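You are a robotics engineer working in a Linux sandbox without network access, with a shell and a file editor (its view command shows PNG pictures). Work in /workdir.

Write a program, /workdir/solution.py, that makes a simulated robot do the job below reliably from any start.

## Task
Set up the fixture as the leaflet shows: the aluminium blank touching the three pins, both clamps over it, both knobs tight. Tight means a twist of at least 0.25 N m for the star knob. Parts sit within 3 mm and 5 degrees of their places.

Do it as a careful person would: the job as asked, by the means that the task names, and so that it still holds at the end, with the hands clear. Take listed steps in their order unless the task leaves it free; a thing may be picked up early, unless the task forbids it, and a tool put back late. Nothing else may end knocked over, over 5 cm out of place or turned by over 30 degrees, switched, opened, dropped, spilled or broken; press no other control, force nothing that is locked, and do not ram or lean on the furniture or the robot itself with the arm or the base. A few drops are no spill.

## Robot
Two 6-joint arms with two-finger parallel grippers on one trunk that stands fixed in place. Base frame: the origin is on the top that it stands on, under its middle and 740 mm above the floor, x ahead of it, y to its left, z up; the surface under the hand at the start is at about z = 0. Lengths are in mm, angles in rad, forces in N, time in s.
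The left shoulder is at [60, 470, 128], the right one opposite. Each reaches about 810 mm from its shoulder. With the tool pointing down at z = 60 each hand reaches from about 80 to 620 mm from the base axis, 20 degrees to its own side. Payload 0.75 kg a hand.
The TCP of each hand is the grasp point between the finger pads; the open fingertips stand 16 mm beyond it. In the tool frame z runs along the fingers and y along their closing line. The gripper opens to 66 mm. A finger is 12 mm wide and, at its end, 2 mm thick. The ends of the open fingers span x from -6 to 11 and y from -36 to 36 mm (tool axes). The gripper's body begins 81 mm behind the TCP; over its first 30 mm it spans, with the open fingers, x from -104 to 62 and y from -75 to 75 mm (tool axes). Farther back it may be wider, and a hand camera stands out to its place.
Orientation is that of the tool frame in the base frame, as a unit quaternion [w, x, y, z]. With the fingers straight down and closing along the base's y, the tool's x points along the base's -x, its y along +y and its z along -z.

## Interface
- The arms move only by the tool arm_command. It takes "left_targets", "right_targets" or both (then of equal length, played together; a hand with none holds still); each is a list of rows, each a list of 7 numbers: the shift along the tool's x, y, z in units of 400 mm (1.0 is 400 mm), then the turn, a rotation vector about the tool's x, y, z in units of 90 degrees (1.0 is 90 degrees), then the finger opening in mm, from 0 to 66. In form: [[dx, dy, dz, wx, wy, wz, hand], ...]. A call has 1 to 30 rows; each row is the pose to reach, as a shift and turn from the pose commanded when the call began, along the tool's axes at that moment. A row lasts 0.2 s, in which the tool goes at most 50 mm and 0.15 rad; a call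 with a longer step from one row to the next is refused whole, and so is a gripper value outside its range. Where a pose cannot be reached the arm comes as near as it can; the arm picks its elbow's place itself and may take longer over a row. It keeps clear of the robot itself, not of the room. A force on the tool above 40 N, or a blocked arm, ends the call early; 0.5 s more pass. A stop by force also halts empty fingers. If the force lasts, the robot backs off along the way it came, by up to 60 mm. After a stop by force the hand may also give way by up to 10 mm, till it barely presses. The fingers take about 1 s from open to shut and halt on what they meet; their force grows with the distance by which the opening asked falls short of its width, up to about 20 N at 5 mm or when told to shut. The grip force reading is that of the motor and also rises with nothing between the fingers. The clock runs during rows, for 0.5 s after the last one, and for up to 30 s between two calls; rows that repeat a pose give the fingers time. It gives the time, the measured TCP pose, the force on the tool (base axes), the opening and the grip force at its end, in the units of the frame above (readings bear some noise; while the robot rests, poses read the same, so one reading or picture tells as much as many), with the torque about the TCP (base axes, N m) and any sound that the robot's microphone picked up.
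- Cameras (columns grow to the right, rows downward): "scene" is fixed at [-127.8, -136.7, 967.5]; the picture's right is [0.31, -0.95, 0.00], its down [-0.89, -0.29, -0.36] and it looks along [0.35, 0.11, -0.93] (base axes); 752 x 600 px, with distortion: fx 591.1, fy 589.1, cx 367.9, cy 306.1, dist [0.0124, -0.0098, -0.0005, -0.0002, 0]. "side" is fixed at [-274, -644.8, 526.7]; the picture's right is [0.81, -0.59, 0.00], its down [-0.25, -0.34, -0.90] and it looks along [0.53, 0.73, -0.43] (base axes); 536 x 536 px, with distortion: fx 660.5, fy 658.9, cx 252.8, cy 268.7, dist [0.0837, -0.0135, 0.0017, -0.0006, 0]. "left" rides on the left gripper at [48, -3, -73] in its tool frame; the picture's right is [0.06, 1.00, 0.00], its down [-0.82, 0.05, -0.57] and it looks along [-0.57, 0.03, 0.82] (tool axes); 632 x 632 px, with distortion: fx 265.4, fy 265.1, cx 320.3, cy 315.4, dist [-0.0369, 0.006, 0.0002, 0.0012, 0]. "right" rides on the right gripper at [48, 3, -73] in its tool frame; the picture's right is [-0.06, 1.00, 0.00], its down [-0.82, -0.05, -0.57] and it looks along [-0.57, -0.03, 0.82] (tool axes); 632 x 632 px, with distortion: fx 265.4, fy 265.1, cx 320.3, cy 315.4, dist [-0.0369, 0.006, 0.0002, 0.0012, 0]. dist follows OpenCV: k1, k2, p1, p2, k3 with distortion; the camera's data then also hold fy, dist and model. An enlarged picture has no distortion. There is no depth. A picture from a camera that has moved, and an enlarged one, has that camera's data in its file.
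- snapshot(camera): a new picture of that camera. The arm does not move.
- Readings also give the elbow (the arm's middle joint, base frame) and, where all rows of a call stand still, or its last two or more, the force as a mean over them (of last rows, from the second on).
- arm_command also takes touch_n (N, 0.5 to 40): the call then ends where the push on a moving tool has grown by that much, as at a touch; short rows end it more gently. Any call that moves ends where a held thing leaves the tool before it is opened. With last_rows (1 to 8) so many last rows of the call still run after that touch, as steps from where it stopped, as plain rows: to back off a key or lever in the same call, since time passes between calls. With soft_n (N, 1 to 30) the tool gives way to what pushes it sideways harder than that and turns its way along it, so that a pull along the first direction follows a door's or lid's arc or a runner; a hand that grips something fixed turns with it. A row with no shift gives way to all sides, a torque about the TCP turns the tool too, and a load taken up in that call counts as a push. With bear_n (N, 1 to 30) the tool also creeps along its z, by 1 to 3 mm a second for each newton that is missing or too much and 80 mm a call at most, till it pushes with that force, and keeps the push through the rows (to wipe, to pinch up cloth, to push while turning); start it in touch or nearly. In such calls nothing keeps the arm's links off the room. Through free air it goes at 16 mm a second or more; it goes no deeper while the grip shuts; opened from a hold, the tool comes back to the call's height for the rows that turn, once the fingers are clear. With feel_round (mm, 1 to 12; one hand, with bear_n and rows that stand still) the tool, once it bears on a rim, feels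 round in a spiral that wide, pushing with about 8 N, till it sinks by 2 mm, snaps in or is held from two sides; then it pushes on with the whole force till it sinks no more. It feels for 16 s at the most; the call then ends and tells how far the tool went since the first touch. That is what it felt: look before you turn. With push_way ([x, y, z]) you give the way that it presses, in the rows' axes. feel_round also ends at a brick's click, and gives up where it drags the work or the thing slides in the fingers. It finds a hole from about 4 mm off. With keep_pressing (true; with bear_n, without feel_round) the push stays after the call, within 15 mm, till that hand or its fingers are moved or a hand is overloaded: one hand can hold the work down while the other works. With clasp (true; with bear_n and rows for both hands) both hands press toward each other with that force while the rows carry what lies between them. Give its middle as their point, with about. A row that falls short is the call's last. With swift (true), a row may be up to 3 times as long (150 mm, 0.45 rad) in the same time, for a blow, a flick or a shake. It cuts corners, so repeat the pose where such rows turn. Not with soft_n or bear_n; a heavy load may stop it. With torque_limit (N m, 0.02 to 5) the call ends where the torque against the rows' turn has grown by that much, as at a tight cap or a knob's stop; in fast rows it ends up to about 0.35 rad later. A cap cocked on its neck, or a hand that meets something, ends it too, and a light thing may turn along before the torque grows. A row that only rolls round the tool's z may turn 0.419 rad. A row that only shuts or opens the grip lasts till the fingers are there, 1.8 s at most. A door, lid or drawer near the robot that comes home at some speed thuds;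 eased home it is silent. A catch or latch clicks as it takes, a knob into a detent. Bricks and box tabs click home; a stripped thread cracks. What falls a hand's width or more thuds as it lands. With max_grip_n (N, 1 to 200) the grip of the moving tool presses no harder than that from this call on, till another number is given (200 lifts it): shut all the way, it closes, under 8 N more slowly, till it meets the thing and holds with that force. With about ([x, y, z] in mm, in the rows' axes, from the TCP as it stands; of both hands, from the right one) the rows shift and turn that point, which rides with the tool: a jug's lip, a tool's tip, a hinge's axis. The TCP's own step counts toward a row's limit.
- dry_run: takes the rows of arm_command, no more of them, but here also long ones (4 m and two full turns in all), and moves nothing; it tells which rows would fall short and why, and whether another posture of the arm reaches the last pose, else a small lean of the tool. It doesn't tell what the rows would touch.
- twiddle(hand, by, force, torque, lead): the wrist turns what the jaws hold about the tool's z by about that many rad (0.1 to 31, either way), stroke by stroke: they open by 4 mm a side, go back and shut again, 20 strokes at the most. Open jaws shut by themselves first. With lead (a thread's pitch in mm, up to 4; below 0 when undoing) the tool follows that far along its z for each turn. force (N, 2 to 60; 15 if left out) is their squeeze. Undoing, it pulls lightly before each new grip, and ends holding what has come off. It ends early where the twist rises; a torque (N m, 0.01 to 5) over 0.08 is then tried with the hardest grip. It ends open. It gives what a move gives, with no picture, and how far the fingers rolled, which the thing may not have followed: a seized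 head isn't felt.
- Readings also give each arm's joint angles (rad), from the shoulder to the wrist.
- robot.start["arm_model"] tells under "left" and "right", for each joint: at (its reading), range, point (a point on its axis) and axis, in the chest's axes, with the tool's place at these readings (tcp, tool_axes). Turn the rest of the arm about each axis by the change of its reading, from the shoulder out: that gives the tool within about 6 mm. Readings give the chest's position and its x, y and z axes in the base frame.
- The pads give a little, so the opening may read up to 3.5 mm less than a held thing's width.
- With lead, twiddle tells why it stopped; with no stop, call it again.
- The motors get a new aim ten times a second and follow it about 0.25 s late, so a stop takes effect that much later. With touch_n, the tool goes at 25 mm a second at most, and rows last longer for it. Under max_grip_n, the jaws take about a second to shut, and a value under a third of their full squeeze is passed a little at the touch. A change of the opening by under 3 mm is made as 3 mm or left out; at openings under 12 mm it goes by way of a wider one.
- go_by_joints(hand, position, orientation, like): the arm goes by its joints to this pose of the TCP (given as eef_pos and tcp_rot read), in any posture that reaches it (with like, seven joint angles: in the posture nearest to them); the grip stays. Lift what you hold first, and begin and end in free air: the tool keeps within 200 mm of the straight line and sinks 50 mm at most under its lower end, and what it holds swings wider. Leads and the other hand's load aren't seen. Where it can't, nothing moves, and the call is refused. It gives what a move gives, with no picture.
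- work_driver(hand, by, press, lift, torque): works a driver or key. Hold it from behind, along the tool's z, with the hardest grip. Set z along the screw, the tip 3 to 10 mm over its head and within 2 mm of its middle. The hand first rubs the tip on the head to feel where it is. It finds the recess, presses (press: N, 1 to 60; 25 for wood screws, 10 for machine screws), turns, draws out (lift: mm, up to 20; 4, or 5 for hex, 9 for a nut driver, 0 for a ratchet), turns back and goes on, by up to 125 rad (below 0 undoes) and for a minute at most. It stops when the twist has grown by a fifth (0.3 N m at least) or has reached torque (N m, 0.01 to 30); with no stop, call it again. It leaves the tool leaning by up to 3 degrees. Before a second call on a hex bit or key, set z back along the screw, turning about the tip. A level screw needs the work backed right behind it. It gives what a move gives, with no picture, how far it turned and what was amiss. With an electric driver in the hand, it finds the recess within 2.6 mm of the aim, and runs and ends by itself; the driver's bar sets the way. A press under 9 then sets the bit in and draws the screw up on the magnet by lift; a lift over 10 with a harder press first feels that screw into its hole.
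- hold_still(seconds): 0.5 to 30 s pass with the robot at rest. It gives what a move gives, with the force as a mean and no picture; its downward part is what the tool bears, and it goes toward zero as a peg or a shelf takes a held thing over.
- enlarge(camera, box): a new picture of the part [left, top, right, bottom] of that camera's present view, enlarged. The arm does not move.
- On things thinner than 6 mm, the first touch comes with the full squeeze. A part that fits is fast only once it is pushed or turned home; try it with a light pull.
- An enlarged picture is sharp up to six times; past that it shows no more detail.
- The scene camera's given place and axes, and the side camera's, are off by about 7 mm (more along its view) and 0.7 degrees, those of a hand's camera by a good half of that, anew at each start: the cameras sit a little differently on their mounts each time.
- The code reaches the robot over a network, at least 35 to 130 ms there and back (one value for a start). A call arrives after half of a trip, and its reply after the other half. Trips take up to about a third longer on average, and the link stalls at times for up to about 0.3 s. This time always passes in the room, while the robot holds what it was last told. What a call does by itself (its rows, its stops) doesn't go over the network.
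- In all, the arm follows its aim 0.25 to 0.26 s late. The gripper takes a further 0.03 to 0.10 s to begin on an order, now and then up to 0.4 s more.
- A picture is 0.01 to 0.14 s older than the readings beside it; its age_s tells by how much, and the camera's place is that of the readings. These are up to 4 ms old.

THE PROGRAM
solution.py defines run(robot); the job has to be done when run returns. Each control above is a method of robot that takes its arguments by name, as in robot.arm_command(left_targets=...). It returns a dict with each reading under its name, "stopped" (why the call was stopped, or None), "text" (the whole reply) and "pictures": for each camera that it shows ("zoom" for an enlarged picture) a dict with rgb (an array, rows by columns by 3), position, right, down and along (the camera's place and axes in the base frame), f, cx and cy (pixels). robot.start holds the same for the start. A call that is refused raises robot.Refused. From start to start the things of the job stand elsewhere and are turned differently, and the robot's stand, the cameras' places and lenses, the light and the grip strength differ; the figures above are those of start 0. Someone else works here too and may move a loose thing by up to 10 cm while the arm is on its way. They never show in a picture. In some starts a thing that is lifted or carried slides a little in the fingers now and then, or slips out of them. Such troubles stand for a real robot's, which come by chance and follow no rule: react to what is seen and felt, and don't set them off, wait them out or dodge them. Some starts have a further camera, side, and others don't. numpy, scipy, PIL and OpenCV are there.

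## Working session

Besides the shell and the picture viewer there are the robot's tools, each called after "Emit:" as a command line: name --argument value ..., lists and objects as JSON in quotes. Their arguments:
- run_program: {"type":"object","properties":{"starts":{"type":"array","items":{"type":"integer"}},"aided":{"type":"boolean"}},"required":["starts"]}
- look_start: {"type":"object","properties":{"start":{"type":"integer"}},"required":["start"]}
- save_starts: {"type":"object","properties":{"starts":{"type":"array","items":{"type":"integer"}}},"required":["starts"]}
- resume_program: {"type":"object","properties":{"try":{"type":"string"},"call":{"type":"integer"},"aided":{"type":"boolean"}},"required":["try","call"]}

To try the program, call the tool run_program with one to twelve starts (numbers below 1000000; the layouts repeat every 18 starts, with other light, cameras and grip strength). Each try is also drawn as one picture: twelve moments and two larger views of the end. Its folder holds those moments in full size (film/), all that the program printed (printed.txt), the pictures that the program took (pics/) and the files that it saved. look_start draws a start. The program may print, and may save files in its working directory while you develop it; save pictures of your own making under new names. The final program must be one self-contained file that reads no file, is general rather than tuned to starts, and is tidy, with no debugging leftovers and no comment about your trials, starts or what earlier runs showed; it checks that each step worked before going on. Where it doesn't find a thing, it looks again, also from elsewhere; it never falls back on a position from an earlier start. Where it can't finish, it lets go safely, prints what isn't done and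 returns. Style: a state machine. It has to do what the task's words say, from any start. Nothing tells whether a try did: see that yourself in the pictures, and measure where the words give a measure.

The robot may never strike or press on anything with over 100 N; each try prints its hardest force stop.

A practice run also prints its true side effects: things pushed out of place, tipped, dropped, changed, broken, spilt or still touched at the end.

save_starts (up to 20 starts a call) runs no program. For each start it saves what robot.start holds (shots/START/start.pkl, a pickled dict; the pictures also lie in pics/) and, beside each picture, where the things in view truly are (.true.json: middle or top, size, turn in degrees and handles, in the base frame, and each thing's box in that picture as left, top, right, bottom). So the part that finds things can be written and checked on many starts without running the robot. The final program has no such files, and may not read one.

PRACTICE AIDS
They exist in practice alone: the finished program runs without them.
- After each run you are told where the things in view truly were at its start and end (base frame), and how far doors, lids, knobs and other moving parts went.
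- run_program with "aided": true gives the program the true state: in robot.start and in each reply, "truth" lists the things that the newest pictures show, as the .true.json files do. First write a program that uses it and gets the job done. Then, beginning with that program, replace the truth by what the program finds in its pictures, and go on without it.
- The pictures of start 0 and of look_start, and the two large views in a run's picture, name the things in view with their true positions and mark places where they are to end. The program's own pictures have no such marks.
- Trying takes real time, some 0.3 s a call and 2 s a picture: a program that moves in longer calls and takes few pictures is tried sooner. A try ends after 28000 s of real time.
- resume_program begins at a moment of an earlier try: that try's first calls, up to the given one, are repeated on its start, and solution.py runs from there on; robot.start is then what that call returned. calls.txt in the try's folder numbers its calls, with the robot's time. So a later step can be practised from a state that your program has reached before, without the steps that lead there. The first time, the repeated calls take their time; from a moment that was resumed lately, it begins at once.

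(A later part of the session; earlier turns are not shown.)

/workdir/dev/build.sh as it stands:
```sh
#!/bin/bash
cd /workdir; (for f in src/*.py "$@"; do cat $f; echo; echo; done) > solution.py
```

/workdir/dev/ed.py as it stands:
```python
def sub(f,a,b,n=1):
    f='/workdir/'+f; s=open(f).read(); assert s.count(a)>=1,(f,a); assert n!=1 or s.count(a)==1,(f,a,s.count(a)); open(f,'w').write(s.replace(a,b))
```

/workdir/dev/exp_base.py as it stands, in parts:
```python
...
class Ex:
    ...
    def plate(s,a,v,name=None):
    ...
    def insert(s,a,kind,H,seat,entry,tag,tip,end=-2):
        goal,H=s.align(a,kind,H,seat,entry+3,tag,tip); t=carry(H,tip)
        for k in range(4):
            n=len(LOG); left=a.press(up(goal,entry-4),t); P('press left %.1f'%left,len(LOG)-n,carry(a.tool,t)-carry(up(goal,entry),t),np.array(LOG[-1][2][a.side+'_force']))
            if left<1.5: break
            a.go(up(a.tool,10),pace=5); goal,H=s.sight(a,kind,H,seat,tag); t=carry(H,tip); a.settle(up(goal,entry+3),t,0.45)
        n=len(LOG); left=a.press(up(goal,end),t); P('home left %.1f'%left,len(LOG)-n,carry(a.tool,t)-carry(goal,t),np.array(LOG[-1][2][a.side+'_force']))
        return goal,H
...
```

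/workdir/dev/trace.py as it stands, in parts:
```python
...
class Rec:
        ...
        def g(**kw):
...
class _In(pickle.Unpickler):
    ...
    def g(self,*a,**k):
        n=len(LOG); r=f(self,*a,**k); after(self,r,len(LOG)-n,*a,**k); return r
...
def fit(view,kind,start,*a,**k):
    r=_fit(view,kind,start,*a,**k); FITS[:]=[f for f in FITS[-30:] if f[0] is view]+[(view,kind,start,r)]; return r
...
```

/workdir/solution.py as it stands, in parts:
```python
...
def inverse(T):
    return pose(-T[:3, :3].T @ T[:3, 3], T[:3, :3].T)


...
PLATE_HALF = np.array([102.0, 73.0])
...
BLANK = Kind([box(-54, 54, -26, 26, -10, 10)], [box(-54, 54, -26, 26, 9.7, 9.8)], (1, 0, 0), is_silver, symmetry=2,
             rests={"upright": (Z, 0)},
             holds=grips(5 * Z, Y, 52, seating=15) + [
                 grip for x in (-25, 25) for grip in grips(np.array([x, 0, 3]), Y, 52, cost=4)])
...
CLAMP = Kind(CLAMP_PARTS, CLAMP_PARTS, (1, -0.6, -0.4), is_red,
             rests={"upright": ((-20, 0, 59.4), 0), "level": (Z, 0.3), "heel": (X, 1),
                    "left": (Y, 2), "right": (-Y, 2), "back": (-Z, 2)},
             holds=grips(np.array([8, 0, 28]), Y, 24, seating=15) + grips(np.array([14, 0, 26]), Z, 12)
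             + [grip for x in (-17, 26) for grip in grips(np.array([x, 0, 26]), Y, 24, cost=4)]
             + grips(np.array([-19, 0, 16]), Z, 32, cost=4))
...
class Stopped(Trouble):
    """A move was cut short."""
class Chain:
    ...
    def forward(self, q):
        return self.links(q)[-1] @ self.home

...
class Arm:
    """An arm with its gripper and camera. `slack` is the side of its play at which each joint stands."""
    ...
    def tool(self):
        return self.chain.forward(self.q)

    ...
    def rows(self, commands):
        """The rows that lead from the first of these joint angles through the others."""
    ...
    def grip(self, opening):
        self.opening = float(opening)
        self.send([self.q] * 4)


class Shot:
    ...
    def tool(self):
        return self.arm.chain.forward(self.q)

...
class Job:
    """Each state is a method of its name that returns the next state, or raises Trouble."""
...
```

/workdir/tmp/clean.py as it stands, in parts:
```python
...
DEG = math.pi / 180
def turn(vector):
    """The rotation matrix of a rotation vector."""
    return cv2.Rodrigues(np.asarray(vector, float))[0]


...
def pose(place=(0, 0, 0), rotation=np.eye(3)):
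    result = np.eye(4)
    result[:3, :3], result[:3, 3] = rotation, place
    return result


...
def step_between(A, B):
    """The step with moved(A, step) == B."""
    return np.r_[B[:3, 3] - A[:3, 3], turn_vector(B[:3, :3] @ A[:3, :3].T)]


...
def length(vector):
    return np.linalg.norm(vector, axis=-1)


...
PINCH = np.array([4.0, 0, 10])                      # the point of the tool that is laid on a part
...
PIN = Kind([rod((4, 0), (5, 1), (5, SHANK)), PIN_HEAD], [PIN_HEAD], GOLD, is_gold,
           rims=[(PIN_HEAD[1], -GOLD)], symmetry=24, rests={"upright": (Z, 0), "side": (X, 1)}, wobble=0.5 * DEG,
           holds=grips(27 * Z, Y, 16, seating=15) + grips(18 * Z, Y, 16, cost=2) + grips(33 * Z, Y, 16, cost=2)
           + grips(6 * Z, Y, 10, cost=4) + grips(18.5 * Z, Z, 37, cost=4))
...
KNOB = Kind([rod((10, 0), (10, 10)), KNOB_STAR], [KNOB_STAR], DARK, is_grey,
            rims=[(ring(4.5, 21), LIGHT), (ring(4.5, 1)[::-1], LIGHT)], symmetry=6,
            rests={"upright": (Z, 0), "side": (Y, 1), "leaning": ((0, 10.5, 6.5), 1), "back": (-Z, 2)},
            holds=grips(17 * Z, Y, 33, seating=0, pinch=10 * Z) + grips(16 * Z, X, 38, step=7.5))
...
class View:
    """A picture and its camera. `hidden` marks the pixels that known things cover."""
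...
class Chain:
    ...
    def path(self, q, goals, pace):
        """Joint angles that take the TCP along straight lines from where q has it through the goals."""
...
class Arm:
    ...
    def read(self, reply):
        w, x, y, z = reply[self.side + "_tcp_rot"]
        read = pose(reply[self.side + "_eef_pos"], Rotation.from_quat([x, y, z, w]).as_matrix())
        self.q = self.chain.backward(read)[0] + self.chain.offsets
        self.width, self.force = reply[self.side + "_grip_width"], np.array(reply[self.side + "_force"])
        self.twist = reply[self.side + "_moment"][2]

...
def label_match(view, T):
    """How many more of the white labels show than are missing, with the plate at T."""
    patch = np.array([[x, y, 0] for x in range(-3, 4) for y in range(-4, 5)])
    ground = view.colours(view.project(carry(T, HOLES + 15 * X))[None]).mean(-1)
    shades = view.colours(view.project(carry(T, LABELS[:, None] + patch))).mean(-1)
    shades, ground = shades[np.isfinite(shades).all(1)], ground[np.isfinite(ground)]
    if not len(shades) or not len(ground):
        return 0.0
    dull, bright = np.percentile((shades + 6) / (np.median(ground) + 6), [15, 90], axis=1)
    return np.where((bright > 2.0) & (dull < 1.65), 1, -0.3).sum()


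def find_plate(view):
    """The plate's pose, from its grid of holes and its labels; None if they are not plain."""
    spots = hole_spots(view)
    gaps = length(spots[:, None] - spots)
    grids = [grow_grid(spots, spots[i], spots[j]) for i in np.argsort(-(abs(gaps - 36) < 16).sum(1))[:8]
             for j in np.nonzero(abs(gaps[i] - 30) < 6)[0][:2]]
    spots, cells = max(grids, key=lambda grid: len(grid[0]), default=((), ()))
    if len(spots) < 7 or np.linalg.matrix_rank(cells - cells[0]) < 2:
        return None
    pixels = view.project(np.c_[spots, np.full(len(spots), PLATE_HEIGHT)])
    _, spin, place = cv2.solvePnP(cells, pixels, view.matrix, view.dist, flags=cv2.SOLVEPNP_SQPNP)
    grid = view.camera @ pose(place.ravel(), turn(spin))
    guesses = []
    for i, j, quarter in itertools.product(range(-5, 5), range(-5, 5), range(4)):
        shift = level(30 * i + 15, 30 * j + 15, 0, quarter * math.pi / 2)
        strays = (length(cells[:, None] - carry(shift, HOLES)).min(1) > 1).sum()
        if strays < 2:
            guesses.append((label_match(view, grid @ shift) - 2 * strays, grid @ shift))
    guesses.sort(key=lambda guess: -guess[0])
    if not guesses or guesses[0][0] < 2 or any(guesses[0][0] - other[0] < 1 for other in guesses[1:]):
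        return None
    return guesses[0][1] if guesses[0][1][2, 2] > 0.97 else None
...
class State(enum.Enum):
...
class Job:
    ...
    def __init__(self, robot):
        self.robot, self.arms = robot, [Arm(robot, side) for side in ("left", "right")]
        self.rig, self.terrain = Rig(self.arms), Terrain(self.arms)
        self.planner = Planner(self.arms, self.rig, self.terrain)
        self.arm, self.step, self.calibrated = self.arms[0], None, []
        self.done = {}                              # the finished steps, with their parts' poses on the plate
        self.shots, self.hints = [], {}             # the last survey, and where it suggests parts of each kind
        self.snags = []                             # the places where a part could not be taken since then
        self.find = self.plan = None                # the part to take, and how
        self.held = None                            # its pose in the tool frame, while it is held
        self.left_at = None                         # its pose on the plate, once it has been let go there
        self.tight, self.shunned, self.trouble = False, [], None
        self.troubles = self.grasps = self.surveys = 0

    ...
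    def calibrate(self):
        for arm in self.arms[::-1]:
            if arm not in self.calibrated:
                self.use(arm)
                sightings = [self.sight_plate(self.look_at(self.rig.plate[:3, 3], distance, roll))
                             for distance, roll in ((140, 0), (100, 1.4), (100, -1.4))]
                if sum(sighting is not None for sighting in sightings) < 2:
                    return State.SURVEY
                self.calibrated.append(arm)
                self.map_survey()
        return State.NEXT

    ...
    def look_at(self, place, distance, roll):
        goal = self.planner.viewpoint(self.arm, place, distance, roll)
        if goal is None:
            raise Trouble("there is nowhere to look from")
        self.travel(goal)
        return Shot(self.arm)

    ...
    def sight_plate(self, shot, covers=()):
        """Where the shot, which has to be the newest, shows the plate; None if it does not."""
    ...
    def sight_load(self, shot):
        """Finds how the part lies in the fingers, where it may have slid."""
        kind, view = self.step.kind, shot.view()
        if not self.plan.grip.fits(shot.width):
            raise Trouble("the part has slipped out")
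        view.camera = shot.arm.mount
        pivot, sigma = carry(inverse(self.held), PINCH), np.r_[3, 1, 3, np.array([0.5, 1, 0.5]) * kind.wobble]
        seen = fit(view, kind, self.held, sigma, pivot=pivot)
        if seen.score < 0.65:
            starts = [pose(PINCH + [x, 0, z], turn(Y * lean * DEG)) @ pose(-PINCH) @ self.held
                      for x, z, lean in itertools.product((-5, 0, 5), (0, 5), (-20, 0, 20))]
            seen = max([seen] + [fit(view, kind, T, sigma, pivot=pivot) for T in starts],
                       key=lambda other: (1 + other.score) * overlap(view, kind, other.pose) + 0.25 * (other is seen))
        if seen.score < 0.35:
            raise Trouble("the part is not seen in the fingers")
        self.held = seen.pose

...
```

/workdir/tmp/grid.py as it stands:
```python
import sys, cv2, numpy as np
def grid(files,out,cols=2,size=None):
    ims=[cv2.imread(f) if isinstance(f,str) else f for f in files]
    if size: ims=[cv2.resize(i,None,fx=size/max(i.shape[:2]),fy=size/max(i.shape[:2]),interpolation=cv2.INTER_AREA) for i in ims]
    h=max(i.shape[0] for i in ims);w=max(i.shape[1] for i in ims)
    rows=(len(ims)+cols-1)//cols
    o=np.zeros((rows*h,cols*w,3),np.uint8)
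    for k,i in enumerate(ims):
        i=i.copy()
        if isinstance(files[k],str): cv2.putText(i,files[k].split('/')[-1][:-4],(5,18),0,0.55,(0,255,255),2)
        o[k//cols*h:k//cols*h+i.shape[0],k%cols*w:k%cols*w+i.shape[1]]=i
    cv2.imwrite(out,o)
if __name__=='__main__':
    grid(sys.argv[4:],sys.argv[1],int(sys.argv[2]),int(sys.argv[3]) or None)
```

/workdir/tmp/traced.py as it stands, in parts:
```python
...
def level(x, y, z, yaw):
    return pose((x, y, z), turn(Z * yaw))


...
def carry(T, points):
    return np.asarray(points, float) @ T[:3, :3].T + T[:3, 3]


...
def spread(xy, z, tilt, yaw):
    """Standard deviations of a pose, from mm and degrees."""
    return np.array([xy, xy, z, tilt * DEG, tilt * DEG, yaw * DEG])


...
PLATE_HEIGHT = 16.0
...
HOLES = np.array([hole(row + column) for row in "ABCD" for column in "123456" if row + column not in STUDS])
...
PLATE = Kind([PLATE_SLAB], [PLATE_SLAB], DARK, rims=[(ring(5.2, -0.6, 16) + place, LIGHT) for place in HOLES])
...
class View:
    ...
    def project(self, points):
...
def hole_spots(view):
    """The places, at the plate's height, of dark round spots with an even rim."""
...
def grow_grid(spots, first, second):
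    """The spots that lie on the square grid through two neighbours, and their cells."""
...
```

```bash
cd /workdir && cp -r src tmp/src_023 && python3 - <<'E'
import sys; sys.path.insert(0,'dev')
from ed import sub
sub('src/50_plate.py',"for x in range(-3, 4) for y in range(-4, 5)])","for x in range(-5, 6) for y in range(-5, 6)])")
sub('src/50_plate.py',"[15, 90], axis=1)","[15, 95], axis=1)")
sub('src/50_plate.py',"label_match(view, grid @ shift) - 2 * strays","label_match(view, grid @ shift) - strays")
sub('src/70_job.py','''                sightings = [self.sight_plate(self.look_at(self.rig.plate[:3, 3], distance, roll))
                             for distance, roll in ((140, 0), (100, 1.4), (100, -1.4))]
                if sum(sighting is not None for sighting in sightings) < 2:
                    return State.SURVEY
                self.calibrated.append(arm)
''','''                for distance, roll in ((140, 0), (100, 1.4), (100, -1.4)):
                    if self.sight_plate(self.look_at(self.rig.plate[:3, 3], distance, roll)) is not None:
                        self.calibrated.add(arm)
                if arm not in self.calibrated:
                    return State.SURVEY
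''')
sub('src/70_job.py',"self.arm, self.step, self.calibrated = self.arms[0], None, []","self.arm, self.step, self.calibrated = self.arms[0], None, set()")
sub('src/70_job.py','''            starts = [pose(PINCH + [x, 0, z], turn(Y * lean * DEG)) @ pose(-PINCH) @ self.held
                      for x, z, lean in itertools.product((-5, 0, 5), (0, 5), (-20, 0, 20))]
''','''            leans = (0,) if kind in (PIN, KNOB) else (-20, 0, 20)
            starts = [pose(PINCH + [x, 0, z], turn(Y * lean * DEG)) @ pose(-PINCH) @ self.held
                      for x, z, lean in itertools.product((-5, 0, 5), (0, 5), leans)]
''')
E
cat src/*.py > tmp/new.py; cat > tmp/p3.py <<'E'
import sys,json,glob,cv2,numpy as np,pickle,os
exec(open(sys.argv[1]).read())
def load(f):
    j=json.load(open(f[:-4]+'.json')); j['rgb']=cv2.imread(f)[:,:,::-1]; return j
found=wrong=n=0; res={}
for d in sorted(glob.glob('/workdir/runs/02[123]*')):
    if not os.path.exists(d+'/views.pkl'): continue
    P=pickle.load(open(d+'/views.pkl','rb'))[0]['plate']
    for f in sorted(glob.glob(d+'/pics/0[0-5]*_[lr]*.png')):
        T=find_plate(View(load(f))); n+=1
        if T is not None:
            found+=1; s=step_between(P,T)
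            if length(s[:2])>28 or abs(s[5])>0.3: wrong+=1; print('wrong',f[13:],s.round(1))
print(sys.argv[1],n,found,wrong)
E
(python3 tmp/p3.py tmp/clean.py > tmp/o1.txt &); python3 tmp/p3.py tmp/new.py; sleep 8; cat tmp/o1.txt
```

```text
wrong /021_start17/pics/000_right.png [ -9.4 -44.2 -26.4  -0.1  -0.    0. ]
wrong /021_start17/pics/014_right.png [ 11.8 -42.7 -14.6  -0.1  -0.    0. ]
wrong /021_start17/pics/017_right.png [ -1.7 -43.8 -20.2  -0.1  -0.    0. ]
wrong /021_start17/pics/026_right.png [ 15.8 -23.8  -6.3  -0.1  -0.    0. ]
wrong /021_start17/pics/029_right.png [  9.2 -26.7  -6.   -0.1  -0.1   0. ]
wrong /021_start4/pics/019_right.png [-31.6  -4.5 -10.2  -0.1   0.    1.6]
wrong /022_start29/pics/000_left.png [-17.   32.7 -11.3   0.1   0.   -0.1]
wrong /022_start29/pics/003_left.png [-14.4  31.9 -11.4   0.1  -0.   -0.1]
wrong /022_start29/pics/005_left.png [-32.8  31.6 -25.8   0.    0.   -0.1]
wrong /022_start29/pics/041_left.png [-41.6  27.1 -20.3   0.    0.   -0.1]
wrong /022_start29/pics/043_left.png [-9.2 35.1 -6.1  0.1 -0.  -0.1]
wrong /022_start29/pics/050_left.png [-34.3  26.4 -16.1   0.1   0.   -0.1]
wrong /022_start35/pics/000_right.png [-13.6 -36.3 -32.2  -0.1   0.    0. ]
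wrong /022_start35/pics/014_right.png [  8.8 -36.1 -18.3  -0.1  -0.    0. ]
wrong /022_start35/pics/017_right.png [ -4.4 -35.6 -27.4  -0.1  -0.   -0. ]
wrong /022_start40/pics/006_left.png [ 35.7   4.8 -23.1   0.1   0.    0.1]
wrong /022_start40/pics/019_right.png [-35.9  -1.5 -14.4  -0.    0.    1.6]
wrong /023_start39/pics/003_left.png [-27.9  11.6   8.7  -0.    0.1   0. ]
wrong /023_start39/pics/014_right.png [-3.8 28.6  2.   0.1  0.   0. ]
wrong /023_start39/pics/019_right.png [-11.9  30.4   6.3   0.1   0.    0. ]
wrong /023_start39/pics/039_left.png [-10.5  27.4   0.7   0.    0.1   0.1]
wrong /023_start49/pics/014_right.png [  1.2 -28.6  -7.6  -0.1  -0.   -0. ]
wrong /023_start49/pics/019_right.png [ 12.6 -28.   -8.1  -0.1  -0.   -0. ]
wrong /023_start52/pics/000_left.png [-36.   13.9   3.3   0.    0.   -0. ]
wrong /023_start52/pics/006_left.png [-21.5  23.   -0.8  -0.   -0.   -0. ]
wrong /023_start52/pics/011_left.png [-38.8   2.8   3.5   0.    0.   -0. ]
wrong /023_start52/pics/014_right.png [28.4 11.5 -5.6  0.  -0.1 -0. ]
tmp/new.py 437 287 27
wrong /021_start17/pics/000_right.png [ -9.4 -44.2 -26.4  -0.1  -0.    0. ]
wrong /021_start17/pics/014_right.png [ 11.8 -42.7 -14.6  -0.1  -0.    0. ]
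wrong /021_start17/pics/017_right.png [ -1.7 -43.8 -20.2  -0.1  -0.    0. ]
wrong /021_start17/pics/026_right.png [ 15.8 -23.8  -6.3  -0.1  -0.    0. ]
wrong /021_start17/pics/029_right.png [  9.2 -26.7  -6.   -0.1  -0.1   0. ]
wrong /021_start7/pics/014_right.png [32.9 -4.7 -4.9 -0.  -0.1 -0. ]
wrong /022_start26/pics/008_left.png [-4.6 45.3  1.9  0.   0.  -1.5]
wrong /022_start29/pics/005_left.png [-32.8  31.6 -25.8   0.    0.   -0.1]
wrong /022_start29/pics/035_right.png [-52.5 -43.2 -25.1  -0.   -0.   -1.5]
wrong /022_start29/pics/041_left.png [-41.6  27.1 -20.3   0.    0.   -0.1]
wrong /022_start29/pics/043_left.png [-9.2 35.1 -6.1  0.1 -0.  -0.1]
wrong /022_start29/pics/050_left.png [-34.3  26.4 -16.1   0.1   0.   -0.1]
wrong /022_start35/pics/000_right.png [-13.6 -36.3 -32.2  -0.1   0.    0. ]
wrong /022_start35/pics/014_right.png [  8.8 -36.1 -18.3  -0.1  -0.    0. ]
wrong /022_start35/pics/017_right.png [ -4.4 -35.6 -27.4  -0.1  -0.   -0. ]
wrong /023_start39/pics/003_left.png [-27.9  11.6   8.7  -0.    0.1   0. ]
wrong /023_start39/pics/008_left.png [-27.3  21.3  -8.4   0.    0.1   0. ]
wrong /023_start39/pics/014_right.png [-3.8 28.6  2.   0.1  0.   0. ]
wrong /023_start39/pics/019_right.png [-11.9  30.4   6.3   0.1   0.    0. ]
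wrong /023_start39/pics/039_left.png [-10.5  27.4   0.7   0.    0.1   0.1]
wrong /023_start43/pics/014_right.png [32.3 -3.7 -8.2 -0.  -0.1 -0. ]
wrong /023_start49/pics/014_right.png [  1.2 -28.6  -7.6  -0.1  -0.   -0. ]
wrong /023_start52/pics/000_left.png [-36.   13.9   3.3   0.    0.   -0. ]
wrong /023_start52/pics/006_left.png [-21.5  23.   -0.8  -0.   -0.   -0. ]
wrong /023_start52/pics/011_left.png [-38.8   2.8   3.5   0.    0.   -0. ]
wrong /023_start52/pics/014_right.png [28.4 11.5 -5.6  0.  -0.1 -0. ]
tmp/clean.py 437 264 26
```

```bash
cd /workdir && python3 tmp/grid.py tmp/h.png 4 350 runs/021_start4/pics/019_right.png runs/022_start40/pics/019_right.png runs/022_start26/pics/008_left.png runs/022_start29/pics/035_right.png; cat > tmp/p4.py <<'E'
import sys,json,glob,cv2,numpy as np,pickle,os
exec(open('/workdir/tmp/new.py').read())
def load(f):
    j=json.load(open(f[:-4]+'.json')); j['rgb']=cv2.imread(f)[:,:,::-1]; return j
for f in sys.argv[1:]:
    view=View(load(f)); spots=hole_spots(view)
    gaps = length(spots[:, None] - spots)
    grids = [grow_grid(spots, spots[i], spots[j]) for i in np.argsort(-(abs(gaps - 36) < 16).sum(1))[:8] for j in np.nonzero(abs(gaps[i] - 30) < 6)[0][:2]]
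    sp,cl=max(grids,key=lambda g:len(g[0]),default=((),()))
    pixels = view.project(np.c_[sp, np.full(len(sp), PLATE_HEIGHT)])
    _, spin, place = cv2.solvePnP(cl, pixels, view.matrix, view.dist, flags=cv2.SOLVEPNP_SQPNP)
    grid = view.camera @ pose(place.ravel(), turn(spin)); gs=[]
    for i, j, quarter in itertools.product(range(-5, 5), range(-5, 5), range(4)):
        shift = level(30 * i + 15, 30 * j + 15, 0, quarter * math.pi / 2)
        strays = (length(cl[:, None] - carry(shift, HOLES)).min(1) > 1).sum()
        if strays < 2: gs.append((round(float(label_match(view, grid @ shift)),1),int(strays),quarter,grid@shift))
    gs.sort(key=lambda g:-g[0]); print(len(sp),[g[:3]+(round(fit(view,PLATE,g[3],spread(5,5,2,2),(5,3,1.5,.8,.5)).score,2),) for g in gs[:4]])
E
python3 tmp/p4.py runs/021_start4/pics/019_right.png runs/022_start40/pics/019_right.png runs/022_start26/pics/008_left.png runs/022_start29/pics/035_right.png
```

```text
8 [(4.8, 0, 2, 0.36), (3.5, 0, 2, 0.38), (2.2, 1, 2, 0.36), (0.9, 1, 1, 0.34)]
8 [(6.1, 0, 2, 0.26), (3.5, 0, 2, 0.33), (3.5, 1, 2, 0.29), (0.9, 1, 1, 0.27)]
12 [(3.5, 1, 3, 0.4), (3.5, 1, 3, 0.43), (2.2, 0, 2, 0.45), (2.2, 0, 3, 0.51)]
10 [(4.0, 0, 1, 0.74), (3.7, 0, 1, 0.52), (3.4, 1, 1, 0.42), (2.2, 0, 0, 0.45)]
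```

```bash
cd /workdir && cat > dev/drops.py <<'E'
# ---- development only: lets parts fall during the carry, to practise the recovery
DROP_P={PIN:0.2,BLANK:0.45,CLAMP:0.35,KNOB:0.6}; DROPPED=set(); CARRY=[False]; RNG=[None]
_travel=Job.travel
def _travel2(self,goal):
    if RNG[0] is None: RNG[0]=np.random.default_rng(int(np.asarray(self.robot.start['pictures']['left']['rgb']).sum())%100000)
    key=self.step
    CARRY[0]=self.held is not None and key not in DROPPED and self.plan.direct
    if CARRY[0]: DROPPED.add(key); CARRY[0]=RNG[0].random()<DROP_P[key.kind]
    try: return _travel(self,goal)
    finally: CARRY[0]=False
Job.travel=_travel2
_send=Arm.send
def _send2(self,commands,**o):
    if not CARRY[0] or len(commands)<10: return _send(self,commands,**o)
    over=[k for k in range(1,len(commands)-4) if (np.abs(carry(inverse(JOB.rig.plate),self.chain.forward(commands[k+2])[:3,3])[:2])<PLATE_HALF+15).all()]
    if not over: return _send(self,commands,**o)
    CARRY[0]=False; k=int(RNG[0].choice(over[:max(1,len(over)*2//3)]))
    kw=self.rows(commands[:k+1]+[commands[k]]*3); rows=kw[self.side+'_targets']
    for r in rows[-3:]: r[6]=min(66,self.width+8)
    self.read(self.robot.arm_command(**kw)); self.grip(0)
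    P('!! DROPPED at',carry(inverse(JOB.rig.plate),self.tool[:3,3]),'row',k,'of',len(commands))
    raise Stopped('dropped on purpose')
Arm.send=_send2
E
sed -i 's/over\[:max(1,len(over)\*2\/\/3)\]))/over[:max(1,len(over)*2\/\/3)]))+2/; s/commands\[:k+1\]+\[commands\[k\]\]\*3/commands[:min(k,27)+1]+[commands[min(k,27)]]*3/' dev/drops.py; dev/build.sh dev/trace.py dev/drops.py; python3 -c "import ast;ast.parse(open('solution.py').read())"
```

```text
(no output)
```

Emit:
run_program --starts '[9,10,11,12,13,15,17,24,31,54]' --aided true

```text
start 9: the program ran to its end; ended at 1429 s after 902 calls; force stops 0; side effects: none; picture: runs/024_start9/film.png
truly, at the start (base frame, mm): fixture plate middle [193.0, 29.0, 32.0], turned 12.0 degrees; locating pin middle [146.0, 157.0, 19.0], turned -146.0 degrees; locating pin middle [202.0, 347.0, 19.0], turned 149.0 degrees; locating pin middle [344.0, -89.0, 19.0], turned 160.0 degrees; aluminium blank middle [355.0, 206.0, 10.0], turned 93.0 degrees; strap clamp middle [391.0, -289.0, 7.0], turned 4.0 degrees; strap clamp middle [268.0, -315.0, 7.0], turned -130.0 degrees; star knob middle [139.0, -224.0, 11.0], turned 111.0 degrees; star knob middle [307.0, -213.0, 11.0], turned -174.0 degrees; pin rack middle [198.0, 210.0, 9.0], turned -90.0 degrees; fixture leaflet middle [561.0, 90.0, 133.0], turned -94.0 degrees; brass thumb nut middle [278.0, 430.0, 8.0], turned -90.0 degrees; flanged bush middle [198.0, 430.0, 11.0], turned -90.0 degrees; brass thumb nut middle [288.0, 495.0, 8.0], turned -90.0 degrees; clamp rest middle [225.0, -195.0, 14.0], turned -90.0 degrees; steel roller middle [218.0, 511.0, 20.0], turned -90.0 degrees
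truly, at the end (base frame, mm): fixture plate middle [193.0, 29.0, 32.0], turned 12.0 degrees; locating pin middle [116.0, 28.0, 22.0], turned -112.0 degrees; locating pin middle [198.0, 77.0, 22.0], turned -135.0 degrees; locating pin middle [140.0, 64.0, 22.0], turned -90.0 degrees; aluminium blank middle [177.0, 37.0, 26.0], turned -168.0 degrees; strap clamp middle [252.0, 57.0, 32.0], turned 102.0 degrees; strap clamp middle [185.0, -7.0, 32.0], turned 12.0 degrees; star knob middle [188.0, -18.0, 59.0], turned -48.0 degrees; star knob middle [263.0, 59.0, 59.0], turned 73.0 degrees; steel roller middle [218.0, 511.0, 20.0], turned -90.0 degrees; brass thumb nut middle [288.0, 495.0, 8.0], turned -90.0 degrees; brass thumb nut middle [278.0, 430.0, 8.0], turned -90.0 degrees; steel roller middle [218.0, 547.0, 20.0], turned -90.0 degrees; steel roller middle [178.0, 511.0, 20.0], turned -90.0 degrees; flanged bush middle [198.0, 430.0, 11.0], turned -90.0 degrees; brass thumb nut middle [288.0, 560.0, 8.0], turned -90.0 degrees

start 10: the program ran to its end; ended at 1229 s after 777 calls; force stops 0; side effects: none; picture: runs/024_start10/film.png
truly, at the start (base frame, mm): fixture plate middle [351.0, -47.0, 32.0], turned 109.0 degrees; locating pin middle [213.0, -75.0, 19.0], turned 23.0 degrees; locating pin middle [183.0, 20.0, 19.0], turned 68.0 degrees; locating pin middle [329.0, 205.0, 19.0], turned 4.0 degrees; aluminium blank middle [404.0, 213.0, 10.0], turned 101.0 degrees; strap clamp middle [148.0, -237.0, 7.0], turned 117.0 degrees; strap clamp middle [427.0, -238.0, 7.0], turned 177.0 degrees; star knob middle [181.0, -327.0, 11.0], turned 52.0 degrees; star knob middle [147.0, -114.0, 11.0], turned -84.0 degrees;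 clamp rest middle [275.0, -245.0, 14.0], turned -90.0 degrees; pin rack middle [248.0, 160.0, 9.0], turned -90.0 degrees; fixture leaflet middle [583.0, -147.0, 133.0], turned -90.0 degrees; brass thumb nut middle [328.0, 380.0, 8.0], turned -90.0 degrees; flanged bush middle [248.0, 380.0, 11.0], turned -90.0 degrees; brass thumb nut middle [338.0, 445.0, 8.0], turned -90.0 degrees; steel roller middle [268.0, 461.0, 20.0], turned -90.0 degrees
truly, at the end (base frame, mm): fixture plate middle [351.0, -47.0, 32.0], turned 109.0 degrees; locating pin middle [323.0, -104.0, 22.0], turned -81.0 degrees; locating pin middle [361.0, -123.0, 22.0], turned -69.0 degrees; locating pin middle [303.0, -47.0, 22.0], turned -128.0 degrees; aluminium blank middle [344.0, -63.0, 26.0], turned 109.0 degrees; strap clamp middle [316.0, 8.0, 32.0], turned -161.0 degrees; strap clamp middle [387.0, -51.0, 32.0], turned 109.0 degrees; star knob middle [398.0, -47.0, 59.0], turned 37.0 degrees; star knob middle [281.0, -7.0, 27.0], turned -54.0 degrees; steel roller middle [268.0, 461.0, 20.0], turned -90.0 degrees; steel roller middle [268.0, 497.0, 20.0], turned -90.0 degrees; steel roller middle [228.0, 461.0, 20.0], turned -90.0 degrees; steel roller middle [228.0, 497.0, 20.0], turned -90.0 degrees; steel roller middle [268.0, 533.0, 20.0], turned -90.0 degrees; steel roller middle [228.0, 533.0, 20.0], turned -90.0 degrees; steel roller middle [268.0, 569.0, 20.0], turned -90.0 degrees
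Not done: knob tight on B6 (the plate or the part was not found)

start 11: the program ran to its end; ended at 1068 s after 605 calls; force stops 0; side effects: none; picture: runs/024_start11/film.png
truly, at the start (base frame, mm): fixture plate middle [288.0, 50.0, 32.0], turned -90.0 degrees; locating pin middle [378.0, 221.0, 19.0], turned 102.0 degrees; locating pin middle [320.0, 190.0, 19.0], turned -100.0 degrees; locating pin middle [162.0, 93.0, 19.0], turned -1.0 degrees; aluminium blank middle [417.0, 342.0, 10.0], turned -131.0 degrees; strap clamp middle [445.0, 66.0, 7.0], turned -178.0 degrees; strap clamp middle [297.0, -346.0, 7.0], turned -146.0 degrees; star knob middle [382.0, -188.0, 11.0], turned -15.0 degrees; star knob middle [449.0, -13.0, 11.0], turned -42.0 degrees; pin rack middle [248.0, 260.0, 9.0], turned -90.0 degrees; clamp rest middle [275.0, -145.0, 14.0], turned -90.0 degrees; fixture leaflet middle [628.0, 25.0, 133.0], turned -90.0 degrees; brass thumb nut middle [328.0, 480.0, 8.0], turned -90.0 degrees; flanged bush middle [248.0, 480.0, 11.0], turned -90.0 degrees; brass thumb nut middle [338.0, 545.0, 8.0], turned -90.0 degrees; steel roller middle [268.0, 561.0, 20.0], turned -90.0 degrees
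truly, at the end (base frame, mm): fixture plate middle [288.0, 50.0, 32.0], turned -90.0 degrees; locating pin middle [333.0, 95.0, 22.0], turned 146.0 degrees; locating pin middle [333.0, 35.0, 22.0], turned -45.0 degrees; locating pin middle [303.0, 125.0, 22.0], turned 101.0 degrees; aluminium blank middle [299.0, 63.0, 26.0], turned 90.0 degrees; strap clamp middle [390.0, -9.0, 16.0], turned -180.0 degrees; strap clamp middle [254.0, 65.0, 32.0], turned -90.0 degrees; star knob middle [382.0, -188.0, 11.0], turned -15.0 degrees; star knob middle [449.0, -13.0, 11.0], turned -42.0 degrees; flanged bush middle [248.0, 480.0, 11.0], turned -90.0 degrees; brass thumb nut middle [328.0, 480.0, 8.0], turned -90.0 degrees; steel roller middle [268.0, 597.0, 20.0], turned -90.0 degrees; steel roller middle [228.0, 597.0, 20.0], turned -90.0 degrees; steel roller middle [268.0, 633.0, 20.0], turned -90.0 degrees; brass thumb nut middle [338.0, 610.0, 8.0], turned -90.0 degrees; roller board middle [248.0, 615.0, 8.0], turned -90.0 degrees
Not done: clamp on B6 (dropped on purpose)
Not done: knob tight on D3
Not done: knob tight on B6

start 12: the program ran to its end; ended at 832 s after 579 calls; force stops 0; side effects: none; picture: runs/024_start12/film.png
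truly, at the start (base frame, mm): fixture plate middle [269.0, -33.0, 32.0], turned 89.0 degrees; locating pin middle [123.0, -120.0, 19.0], turned 107.0 degrees; locating pin middle [428.0, 154.0, 19.0], turned -131.0 degrees; locating pin middle [435.0, -185.0, 19.0], turned -8.0 degrees; aluminium blank middle [351.0, 246.0, 10.0], turned -103.0 degrees; strap clamp middle [249.0, -365.0, 7.0], turned -64.0 degrees; strap clamp middle [389.0, -363.0, 7.0], turned -169.0 degrees; star knob middle [177.0, -251.0, 11.0], turned -176.0 degrees; star knob middle [406.0, -98.0, 11.0], turned 122.0 degrees; pin rack middle [248.0, 160.0, 9.0], turned -90.0 degrees; clamp rest middle [275.0, -245.0, 14.0], turned -90.0 degrees; fixture leaflet middle [600.0, -80.0, 133.0], turned -94.0 degrees; brass thumb nut middle [328.0, 380.0, 8.0], turned -90.0 degrees; flanged bush middle [248.0, 380.0, 11.0], turned -90.0 degrees; brass thumb nut middle [338.0, 445.0, 8.0], turned -90.0 degrees; steel roller middle [268.0, 461.0, 20.0], turned -90.0 degrees
truly, at the end (base frame, mm): fixture plate middle [269.0, -33.0, 32.0], turned 89.0 degrees; locating pin middle [253.0, -108.0, 22.0], turned -43.0 degrees; locating pin middle [223.0, -77.0, 22.0], turned -154.0 degrees; locating pin middle [224.0, -17.0, 22.0], turned 56.0 degrees; aluminium blank middle [257.0, -46.0, 26.0], turned -91.0 degrees; strap clamp middle [303.0, -48.0, 32.0], turned 89.0 degrees; strap clamp middle [255.0, 30.0, 32.0], turned 179.0 degrees; star knob middle [177.0, -251.0, 11.0], turned -176.0 degrees; star knob middle [388.0, -163.0, 11.0], turned -175.0 degrees; steel roller middle [268.0, 461.0, 20.0], turned -90.0 degrees; steel roller middle [268.0, 497.0, 20.0], turned -90.0 degrees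; steel roller middle [228.0, 461.0, 20.0], turned -90.0 degrees; steel roller middle [228.0, 497.0, 20.0], turned -90.0 degrees; steel roller middle [268.0, 533.0, 20.0], turned -90.0 degrees; steel roller middle [228.0, 533.0, 20.0], turned -90.0 degrees; steel roller middle [268.0, 569.0, 20.0], turned -90.0 degrees
Not done: knob tight on D3 (the part is not seen in the fingers)
Not done: knob tight on B6

start 13: the program ran to its end; ended at 726 s after 485 calls; force stops 0; side effects: none; picture: runs/024_start13/film.png
truly, at the start (base frame, mm): fixture plate middle [288.0, -50.0, 32.0], turned -90.0 degrees; locating pin middle [164.0, 212.0, 19.0], turned 82.0 degrees; locating pin middle [422.0, 203.0, 19.0], turned -138.0 degrees; locating pin middle [403.0, 137.0, 19.0], turned 79.0 degrees; aluminium blank middle [318.0, 149.0, 10.0], turned -93.0 degrees; strap clamp middle [141.0, -80.0, 7.0], turned -161.0 degrees; strap clamp middle [450.0, -60.0, 7.0], turned -167.0 degrees; star knob middle [420.0, -367.0, 11.0], turned -49.0 degrees; star knob middle [372.0, -284.0, 11.0], turned -113.0 degrees; pin rack middle [248.0, 160.0, 9.0], turned -90.0 degrees; clamp rest middle [275.0, -245.0, 14.0], turned -90.0 degrees; fixture leaflet middle [605.0, -60.0, 133.0], turned -97.0 degrees; brass thumb nut middle [328.0, 380.0, 8.0], turned -90.0 degrees; flanged bush middle [248.0, 380.0, 11.0], turned -90.0 degrees; brass thumb nut middle [338.0, 445.0, 8.0], turned -90.0 degrees; steel roller middle [268.0, 461.0, 20.0], turned -90.0 degrees
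truly, at the end (base frame, mm): fixture plate middle [288.0, -50.0, 32.0], turned -90.0 degrees; locating pin middle [333.0, -65.0, 22.0], turned -175.0 degrees; locating pin middle [303.0, 25.0, 22.0], turned -57.0 degrees; locating pin middle [333.0, -5.0, 22.0], turned 143.0 degrees; aluminium blank middle [299.0, -36.0, 26.0], turned -90.0 degrees; strap clamp middle [304.0, -113.0, 32.0], turned 0.0 degrees; strap clamp middle [254.0, -34.0, 32.0], turned -90.0 degrees; star knob middle [385.0, -195.0, 14.0], turned 79.0 degrees; star knob middle [372.0, -284.0, 11.0], turned -113.0 degrees; steel roller middle [268.0, 461.0, 20.0], turned -90.0 degrees; steel roller middle [268.0, 497.0, 20.0], turned -90.0 degrees; steel roller middle [228.0, 461.0, 20.0], turned -90.0 degrees; steel roller middle [228.0, 497.0, 20.0], turned -90.0 degrees; steel roller middle [268.0, 533.0, 20.0], turned -90.0 degrees; steel roller middle [228.0, 533.0, 20.0], turned -90.0 degrees; steel roller middle [268.0, 569.0, 20.0], turned -90.0 degrees
Not done: knob tight on D3 (the part is not seen in the fingers)
Not done: knob tight on B6

start 15: the program ran to its end; ended at 1181 s after 792 calls; force stops 0; side effects: none; picture: runs/024_start15/film.png
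truly, at the start (base frame, mm): fixture plate middle [288.0, 50.0, 32.0], turned -90.0 degrees; locating pin middle [433.0, 195.0, 19.0], turned -91.0 degrees; locating pin middle [144.0, 231.0, 19.0], turned -130.0 degrees; locating pin middle [206.0, 378.0, 19.0], turned 34.0 degrees; aluminium blank middle [348.0, 296.0, 10.0], turned 107.0 degrees; strap clamp middle [432.0, 68.0, 7.0], turned 141.0 degrees; strap clamp middle [315.0, -246.0, 7.0], turned -34.0 degrees; star knob middle [443.0, -31.0, 11.0], turned -58.0 degrees; star knob middle [167.0, -149.0, 11.0], turned -165.0 degrees; clamp rest middle [275.0, -145.0, 14.0], turned -90.0 degrees; pin rack middle [248.0, 260.0, 9.0], turned -90.0 degrees; fixture leaflet middle [609.0, 10.0, 133.0], turned -92.0 degrees; brass thumb nut middle [328.0, 480.0, 8.0], turned -90.0 degrees; flanged bush middle [248.0, 480.0, 11.0], turned -90.0 degrees; brass thumb nut middle [338.0, 545.0, 8.0], turned -90.0 degrees
truly, at the end (base frame, mm): fixture plate middle [288.0, 50.0, 32.0], turned -90.0 degrees; locating pin middle [333.0, 35.0, 22.0], turned 59.0 degrees; locating pin middle [303.0, 125.0, 22.0], turned -14.0 degrees; locating pin middle [333.0, 95.0, 22.0], turned -75.0 degrees; aluminium blank middle [299.0, 63.0, 26.0], turned -90.0 degrees; strap clamp middle [303.0, -13.0, 32.0], turned 0.0 degrees; strap clamp middle [254.0, 66.0, 32.0], turned -89.0 degrees; star knob middle [318.0, 42.0, 49.0], turned -3.0 degrees; star knob middle [151.0, -11.0, 11.0], turned -98.0 degrees; flanged bush middle [248.0, 480.0, 11.0], turned -90.0 degrees; brass thumb nut middle [328.0, 480.0, 8.0], turned -90.0 degrees; steel roller middle [268.0, 561.0, 20.0], turned -90.0 degrees; steel roller middle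 [228.0, 561.0, 20.0], turned -90.0 degrees; brass thumb nut middle [338.0, 545.0, 8.0], turned -90.0 degrees; steel roller middle [268.0, 597.0, 20.0], turned -90.0 degrees; steel roller middle [228.0, 597.0, 20.0], turned -90.0 degrees
Not done: knob tight on D3 (the part is not seen in the fingers)
Not done: knob tight on B6

start 17: the program ran to its end; ended at 1106 s after 708 calls; force stops 0; side effects: none; picture: runs/024_start17/film.png
truly, at the start (base frame, mm): fixture plate middle [288.0, -50.0, 32.0], turned -90.0 degrees; locating pin middle [162.0, 184.0, 19.0], turned -141.0 degrees; locating pin middle [116.0, -58.0, 19.0], turned 74.0 degrees; locating pin middle [451.0, -89.0, 19.0], turned -87.0 degrees; aluminium blank middle [367.0, 172.0, 10.0], turned 118.0 degrees; strap clamp middle [146.0, -130.0, 7.0], turned 107.0 degrees; strap clamp middle [400.0, -295.0, 7.0], turned 82.0 degrees; star knob middle [361.0, -200.0, 11.0], turned -55.0 degrees; star knob middle [58.0, -281.0, 11.0], turned -156.0 degrees; clamp rest middle [275.0, -245.0, 14.0], turned -90.0 degrees; pin rack middle [248.0, 160.0, 9.0], turned -90.0 degrees; fixture leaflet middle [601.0, 42.0, 133.0], turned -90.0 degrees; brass thumb nut middle [328.0, 380.0, 8.0], turned -90.0 degrees; flanged bush middle [248.0, 380.0, 11.0], turned -90.0 degrees
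truly, at the end (base frame, mm): fixture plate middle [288.0, -50.0, 32.0], turned -90.0 degrees; locating pin middle [303.0, 25.0, 22.0], turned 6.0 degrees; locating pin middle [333.0, -5.0, 22.0], turned 55.0 degrees; locating pin middle [333.0, -65.0, 22.0], turned 113.0 degrees; aluminium blank middle [299.0, -37.0, 26.0], turned 90.0 degrees; strap clamp middle [304.0, -114.0, 32.0], turned 0.0 degrees; strap clamp middle [255.0, -34.0, 32.0], turned -90.0 degrees; star knob middle [298.0, -58.0, 49.0], turned -24.0 degrees; star knob middle [243.0, -35.0, 59.0], turned -131.0 degrees; steel roller middle [268.0, 461.0, 20.0], turned -90.0 degrees; steel roller middle [268.0, 497.0, 20.0], turned -90.0 degrees; steel roller middle [228.0, 461.0, 20.0], turned -90.0 degrees; steel roller middle [228.0, 497.0, 20.0], turned -90.0 degrees; steel roller middle [268.0, 533.0, 20.0], turned -90.0 degrees; steel roller middle [228.0, 533.0, 20.0], turned -90.0 degrees; brass thumb nut middle [338.0, 445.0, 8.0], turned -90.0 degrees
Not done: knob tight on B6 (the plate or the part was not found)

start 24: the program ran to its end; ended at 1486 s after 941 calls; force stops 0; side effects: none; picture: runs/024_start24/film.png
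truly, at the start (base frame, mm): fixture plate middle [288.0, 50.0, 32.0], turned -90.0 degrees; locating pin middle [306.0, 363.0, 19.0], turned -41.0 degrees; locating pin middle [127.0, 125.0, 19.0], turned 119.0 degrees; locating pin middle [134.0, -57.0, 19.0], turned 60.0 degrees; aluminium blank middle [468.0, 321.0, 10.0], turned -8.0 degrees; strap clamp middle [415.0, 10.0, 7.0], turned 123.0 degrees; strap clamp middle [418.0, -195.0, 7.0], turned -3.0 degrees; star knob middle [334.0, 198.0, 11.0], turned 177.0 degrees; star knob middle [423.0, -106.0, 11.0], turned 5.0 degrees; clamp rest middle [275.0, -145.0, 14.0], turned -90.0 degrees; pin rack middle [248.0, 260.0, 9.0], turned -90.0 degrees; fixture leaflet middle [598.0, 20.0, 133.0], turned -90.0 degrees; brass thumb nut middle [328.0, 480.0, 8.0], turned -90.0 degrees; flanged bush middle [248.0, 480.0, 11.0], turned -90.0 degrees
truly, at the end (base frame, mm): fixture plate middle [288.0, 50.0, 32.0], turned -90.0 degrees; locating pin middle [333.0, 35.0, 22.0], turned -112.0 degrees; locating pin middle [303.0, 125.0, 22.0], turned -147.0 degrees; locating pin middle [333.0, 95.0, 22.0], turned -139.0 degrees; aluminium blank middle [299.0, 63.0, 26.0], turned -90.0 degrees; strap clamp middle [254.0, 66.0, 32.0], turned -90.0 degrees; strap clamp middle [302.0, -14.0, 32.0], turned 0.0 degrees; star knob middle [243.0, 65.0, 59.0], turned 49.0 degrees; star knob middle [303.0, -25.0, 59.0], turned -70.0 degrees; flanged bush middle [248.0, 480.0, 11.0], turned -90.0 degrees; brass thumb nut middle [328.0, 480.0, 8.0], turned -90.0 degrees; steel roller middle [268.0, 561.0, 20.0], turned -90.0 degrees; steel roller middle [228.0, 561.0, 20.0], turned -90.0 degrees; brass thumb nut middle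 [338.0, 545.0, 8.0], turned -90.0 degrees; steel roller middle [268.0, 597.0, 20.0], turned -90.0 degrees; steel roller middle [228.0, 597.0, 20.0], turned -90.0 degrees

start 31: the program ran to its end; ended at 1569 s after 1023 calls; force stops 0; side effects: none; picture: runs/024_start31/film.png
truly, at the start (base frame, mm): fixture plate middle [288.0, -50.0, 32.0], turned -90.0 degrees; locating pin middle [164.0, 212.0, 19.0], turned 82.0 degrees; locating pin middle [422.0, 203.0, 19.0], turned -138.0 degrees; locating pin middle [403.0, 137.0, 19.0], turned 79.0 degrees; aluminium blank middle [318.0, 149.0, 10.0], turned -93.0 degrees; strap clamp middle [141.0, -80.0, 7.0], turned -161.0 degrees; strap clamp middle [450.0, -60.0, 7.0], turned -167.0 degrees; star knob middle [420.0, -367.0, 11.0], turned -49.0 degrees; star knob middle [372.0, -284.0, 11.0], turned -113.0 degrees; pin rack middle [248.0, 160.0, 9.0], turned -90.0 degrees; clamp rest middle [275.0, -245.0, 14.0], turned -90.0 degrees; brass thumb nut middle [328.0, 380.0, 8.0], turned -90.0 degrees; flanged bush middle [248.0, 380.0, 11.0], turned -90.0 degrees; fixture leaflet middle [605.0, -60.0, 133.0], turned -97.0 degrees; brass thumb nut middle [338.0, 445.0, 8.0], turned -90.0 degrees; steel roller middle [268.0, 461.0, 20.0], turned -90.0 degrees
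truly, at the end (base frame, mm): fixture plate middle [288.0, -50.0, 32.0], turned -90.0 degrees; locating pin middle [303.0, 25.0, 22.0], turned -79.0 degrees; locating pin middle [333.0, -5.0, 22.0], turned -132.0 degrees; locating pin middle [333.0, -65.0, 22.0], turned 125.0 degrees; aluminium blank middle [299.0, -37.0, 26.0], turned 90.0 degrees; strap clamp middle [304.0, -113.0, 32.0], turned -1.0 degrees; strap clamp middle [254.0, -34.0, 32.0], turned -89.0 degrees; star knob middle [303.0, -125.0, 59.0], turned 49.0 degrees; star knob middle [243.0, -35.0, 59.0], turned 167.0 degrees; steel roller middle [268.0, 461.0, 20.0], turned -90.0 degrees; steel roller middle [268.0, 497.0, 20.0], turned -90.0 degrees; steel roller middle [228.0, 461.0, 20.0], turned -90.0 degrees; steel roller middle [228.0, 497.0, 20.0], turned -90.0 degrees; steel roller middle [268.0, 533.0, 20.0], turned -90.0 degrees; steel roller middle [228.0, 533.0, 20.0], turned -90.0 degrees; steel roller middle [268.0, 569.0, 20.0], turned -90.0 degrees

start 54: the program ran to its end; ended at 915 s after 585 calls; force stops 0; side effects: none; picture: runs/024_start54/film.png
truly, at the start (base frame, mm): fixture plate middle [238.0, 61.0, 32.0], turned -34.0 degrees; locating pin middle [200.0, 271.0, 19.0], turned 104.0 degrees; locating pin middle [485.0, 237.0, 19.0], turned 165.0 degrees; locating pin middle [440.0, 218.0, 19.0], turned 159.0 degrees; aluminium blank middle [423.0, 89.0, 10.0], turned -107.0 degrees; strap clamp middle [402.0, -211.0, 7.0], turned 86.0 degrees; strap clamp middle [128.0, -132.0, 7.0], turned -67.0 degrees; star knob middle [453.0, -90.0, 11.0], turned -30.0 degrees; star knob middle [320.0, -271.0, 11.0], turned 33.0 degrees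; clamp rest middle [275.0, -145.0, 14.0], turned -90.0 degrees; pin rack middle [248.0, 260.0, 9.0], turned -90.0 degrees; fixture leaflet middle [608.0, 18.0, 133.0], turned -90.0 degrees
truly, at the end (base frame, mm): fixture plate middle [238.0, 61.0, 32.0], turned -34.0 degrees; locating pin middle [184.0, 115.0, 22.0], turned 113.0 degrees; locating pin middle [226.0, 124.0, 22.0], turned -90.0 degrees; locating pin middle [276.0, 90.0, 22.0], turned -113.0 degrees; aluminium blank middle [233.0, 78.0, 26.0], turned 146.0 degrees; strap clamp middle [207.0, 42.0, 32.0], turned -34.0 degrees; strap clamp middle [300.0, 38.0, 32.0], turned 56.0 degrees; star knob middle [309.0, 32.0, 59.0], turned 102.0 degrees; star knob middle [200.0, 32.0, 59.0], turned 136.0 degrees; flanged bush middle [248.0, 480.0, 11.0], turned -90.0 degrees; steel roller middle [268.0, 561.0, 20.0], turned -90.0 degrees; brass thumb nut middle [328.0, 480.0, 8.0], turned -90.0 degrees; steel roller middle [228.0, 561.0, 20.0], turned -90.0 degrees; brass thumb nut middle [338.0, 545.0, 8.0], turned -90.0 degrees; brass thumb nut middle [338.0, 610.0, 8.0], turned -90.0 degrees; roller board middle [248.0, 615.0, 8.0], turned -90.0 degrees
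```

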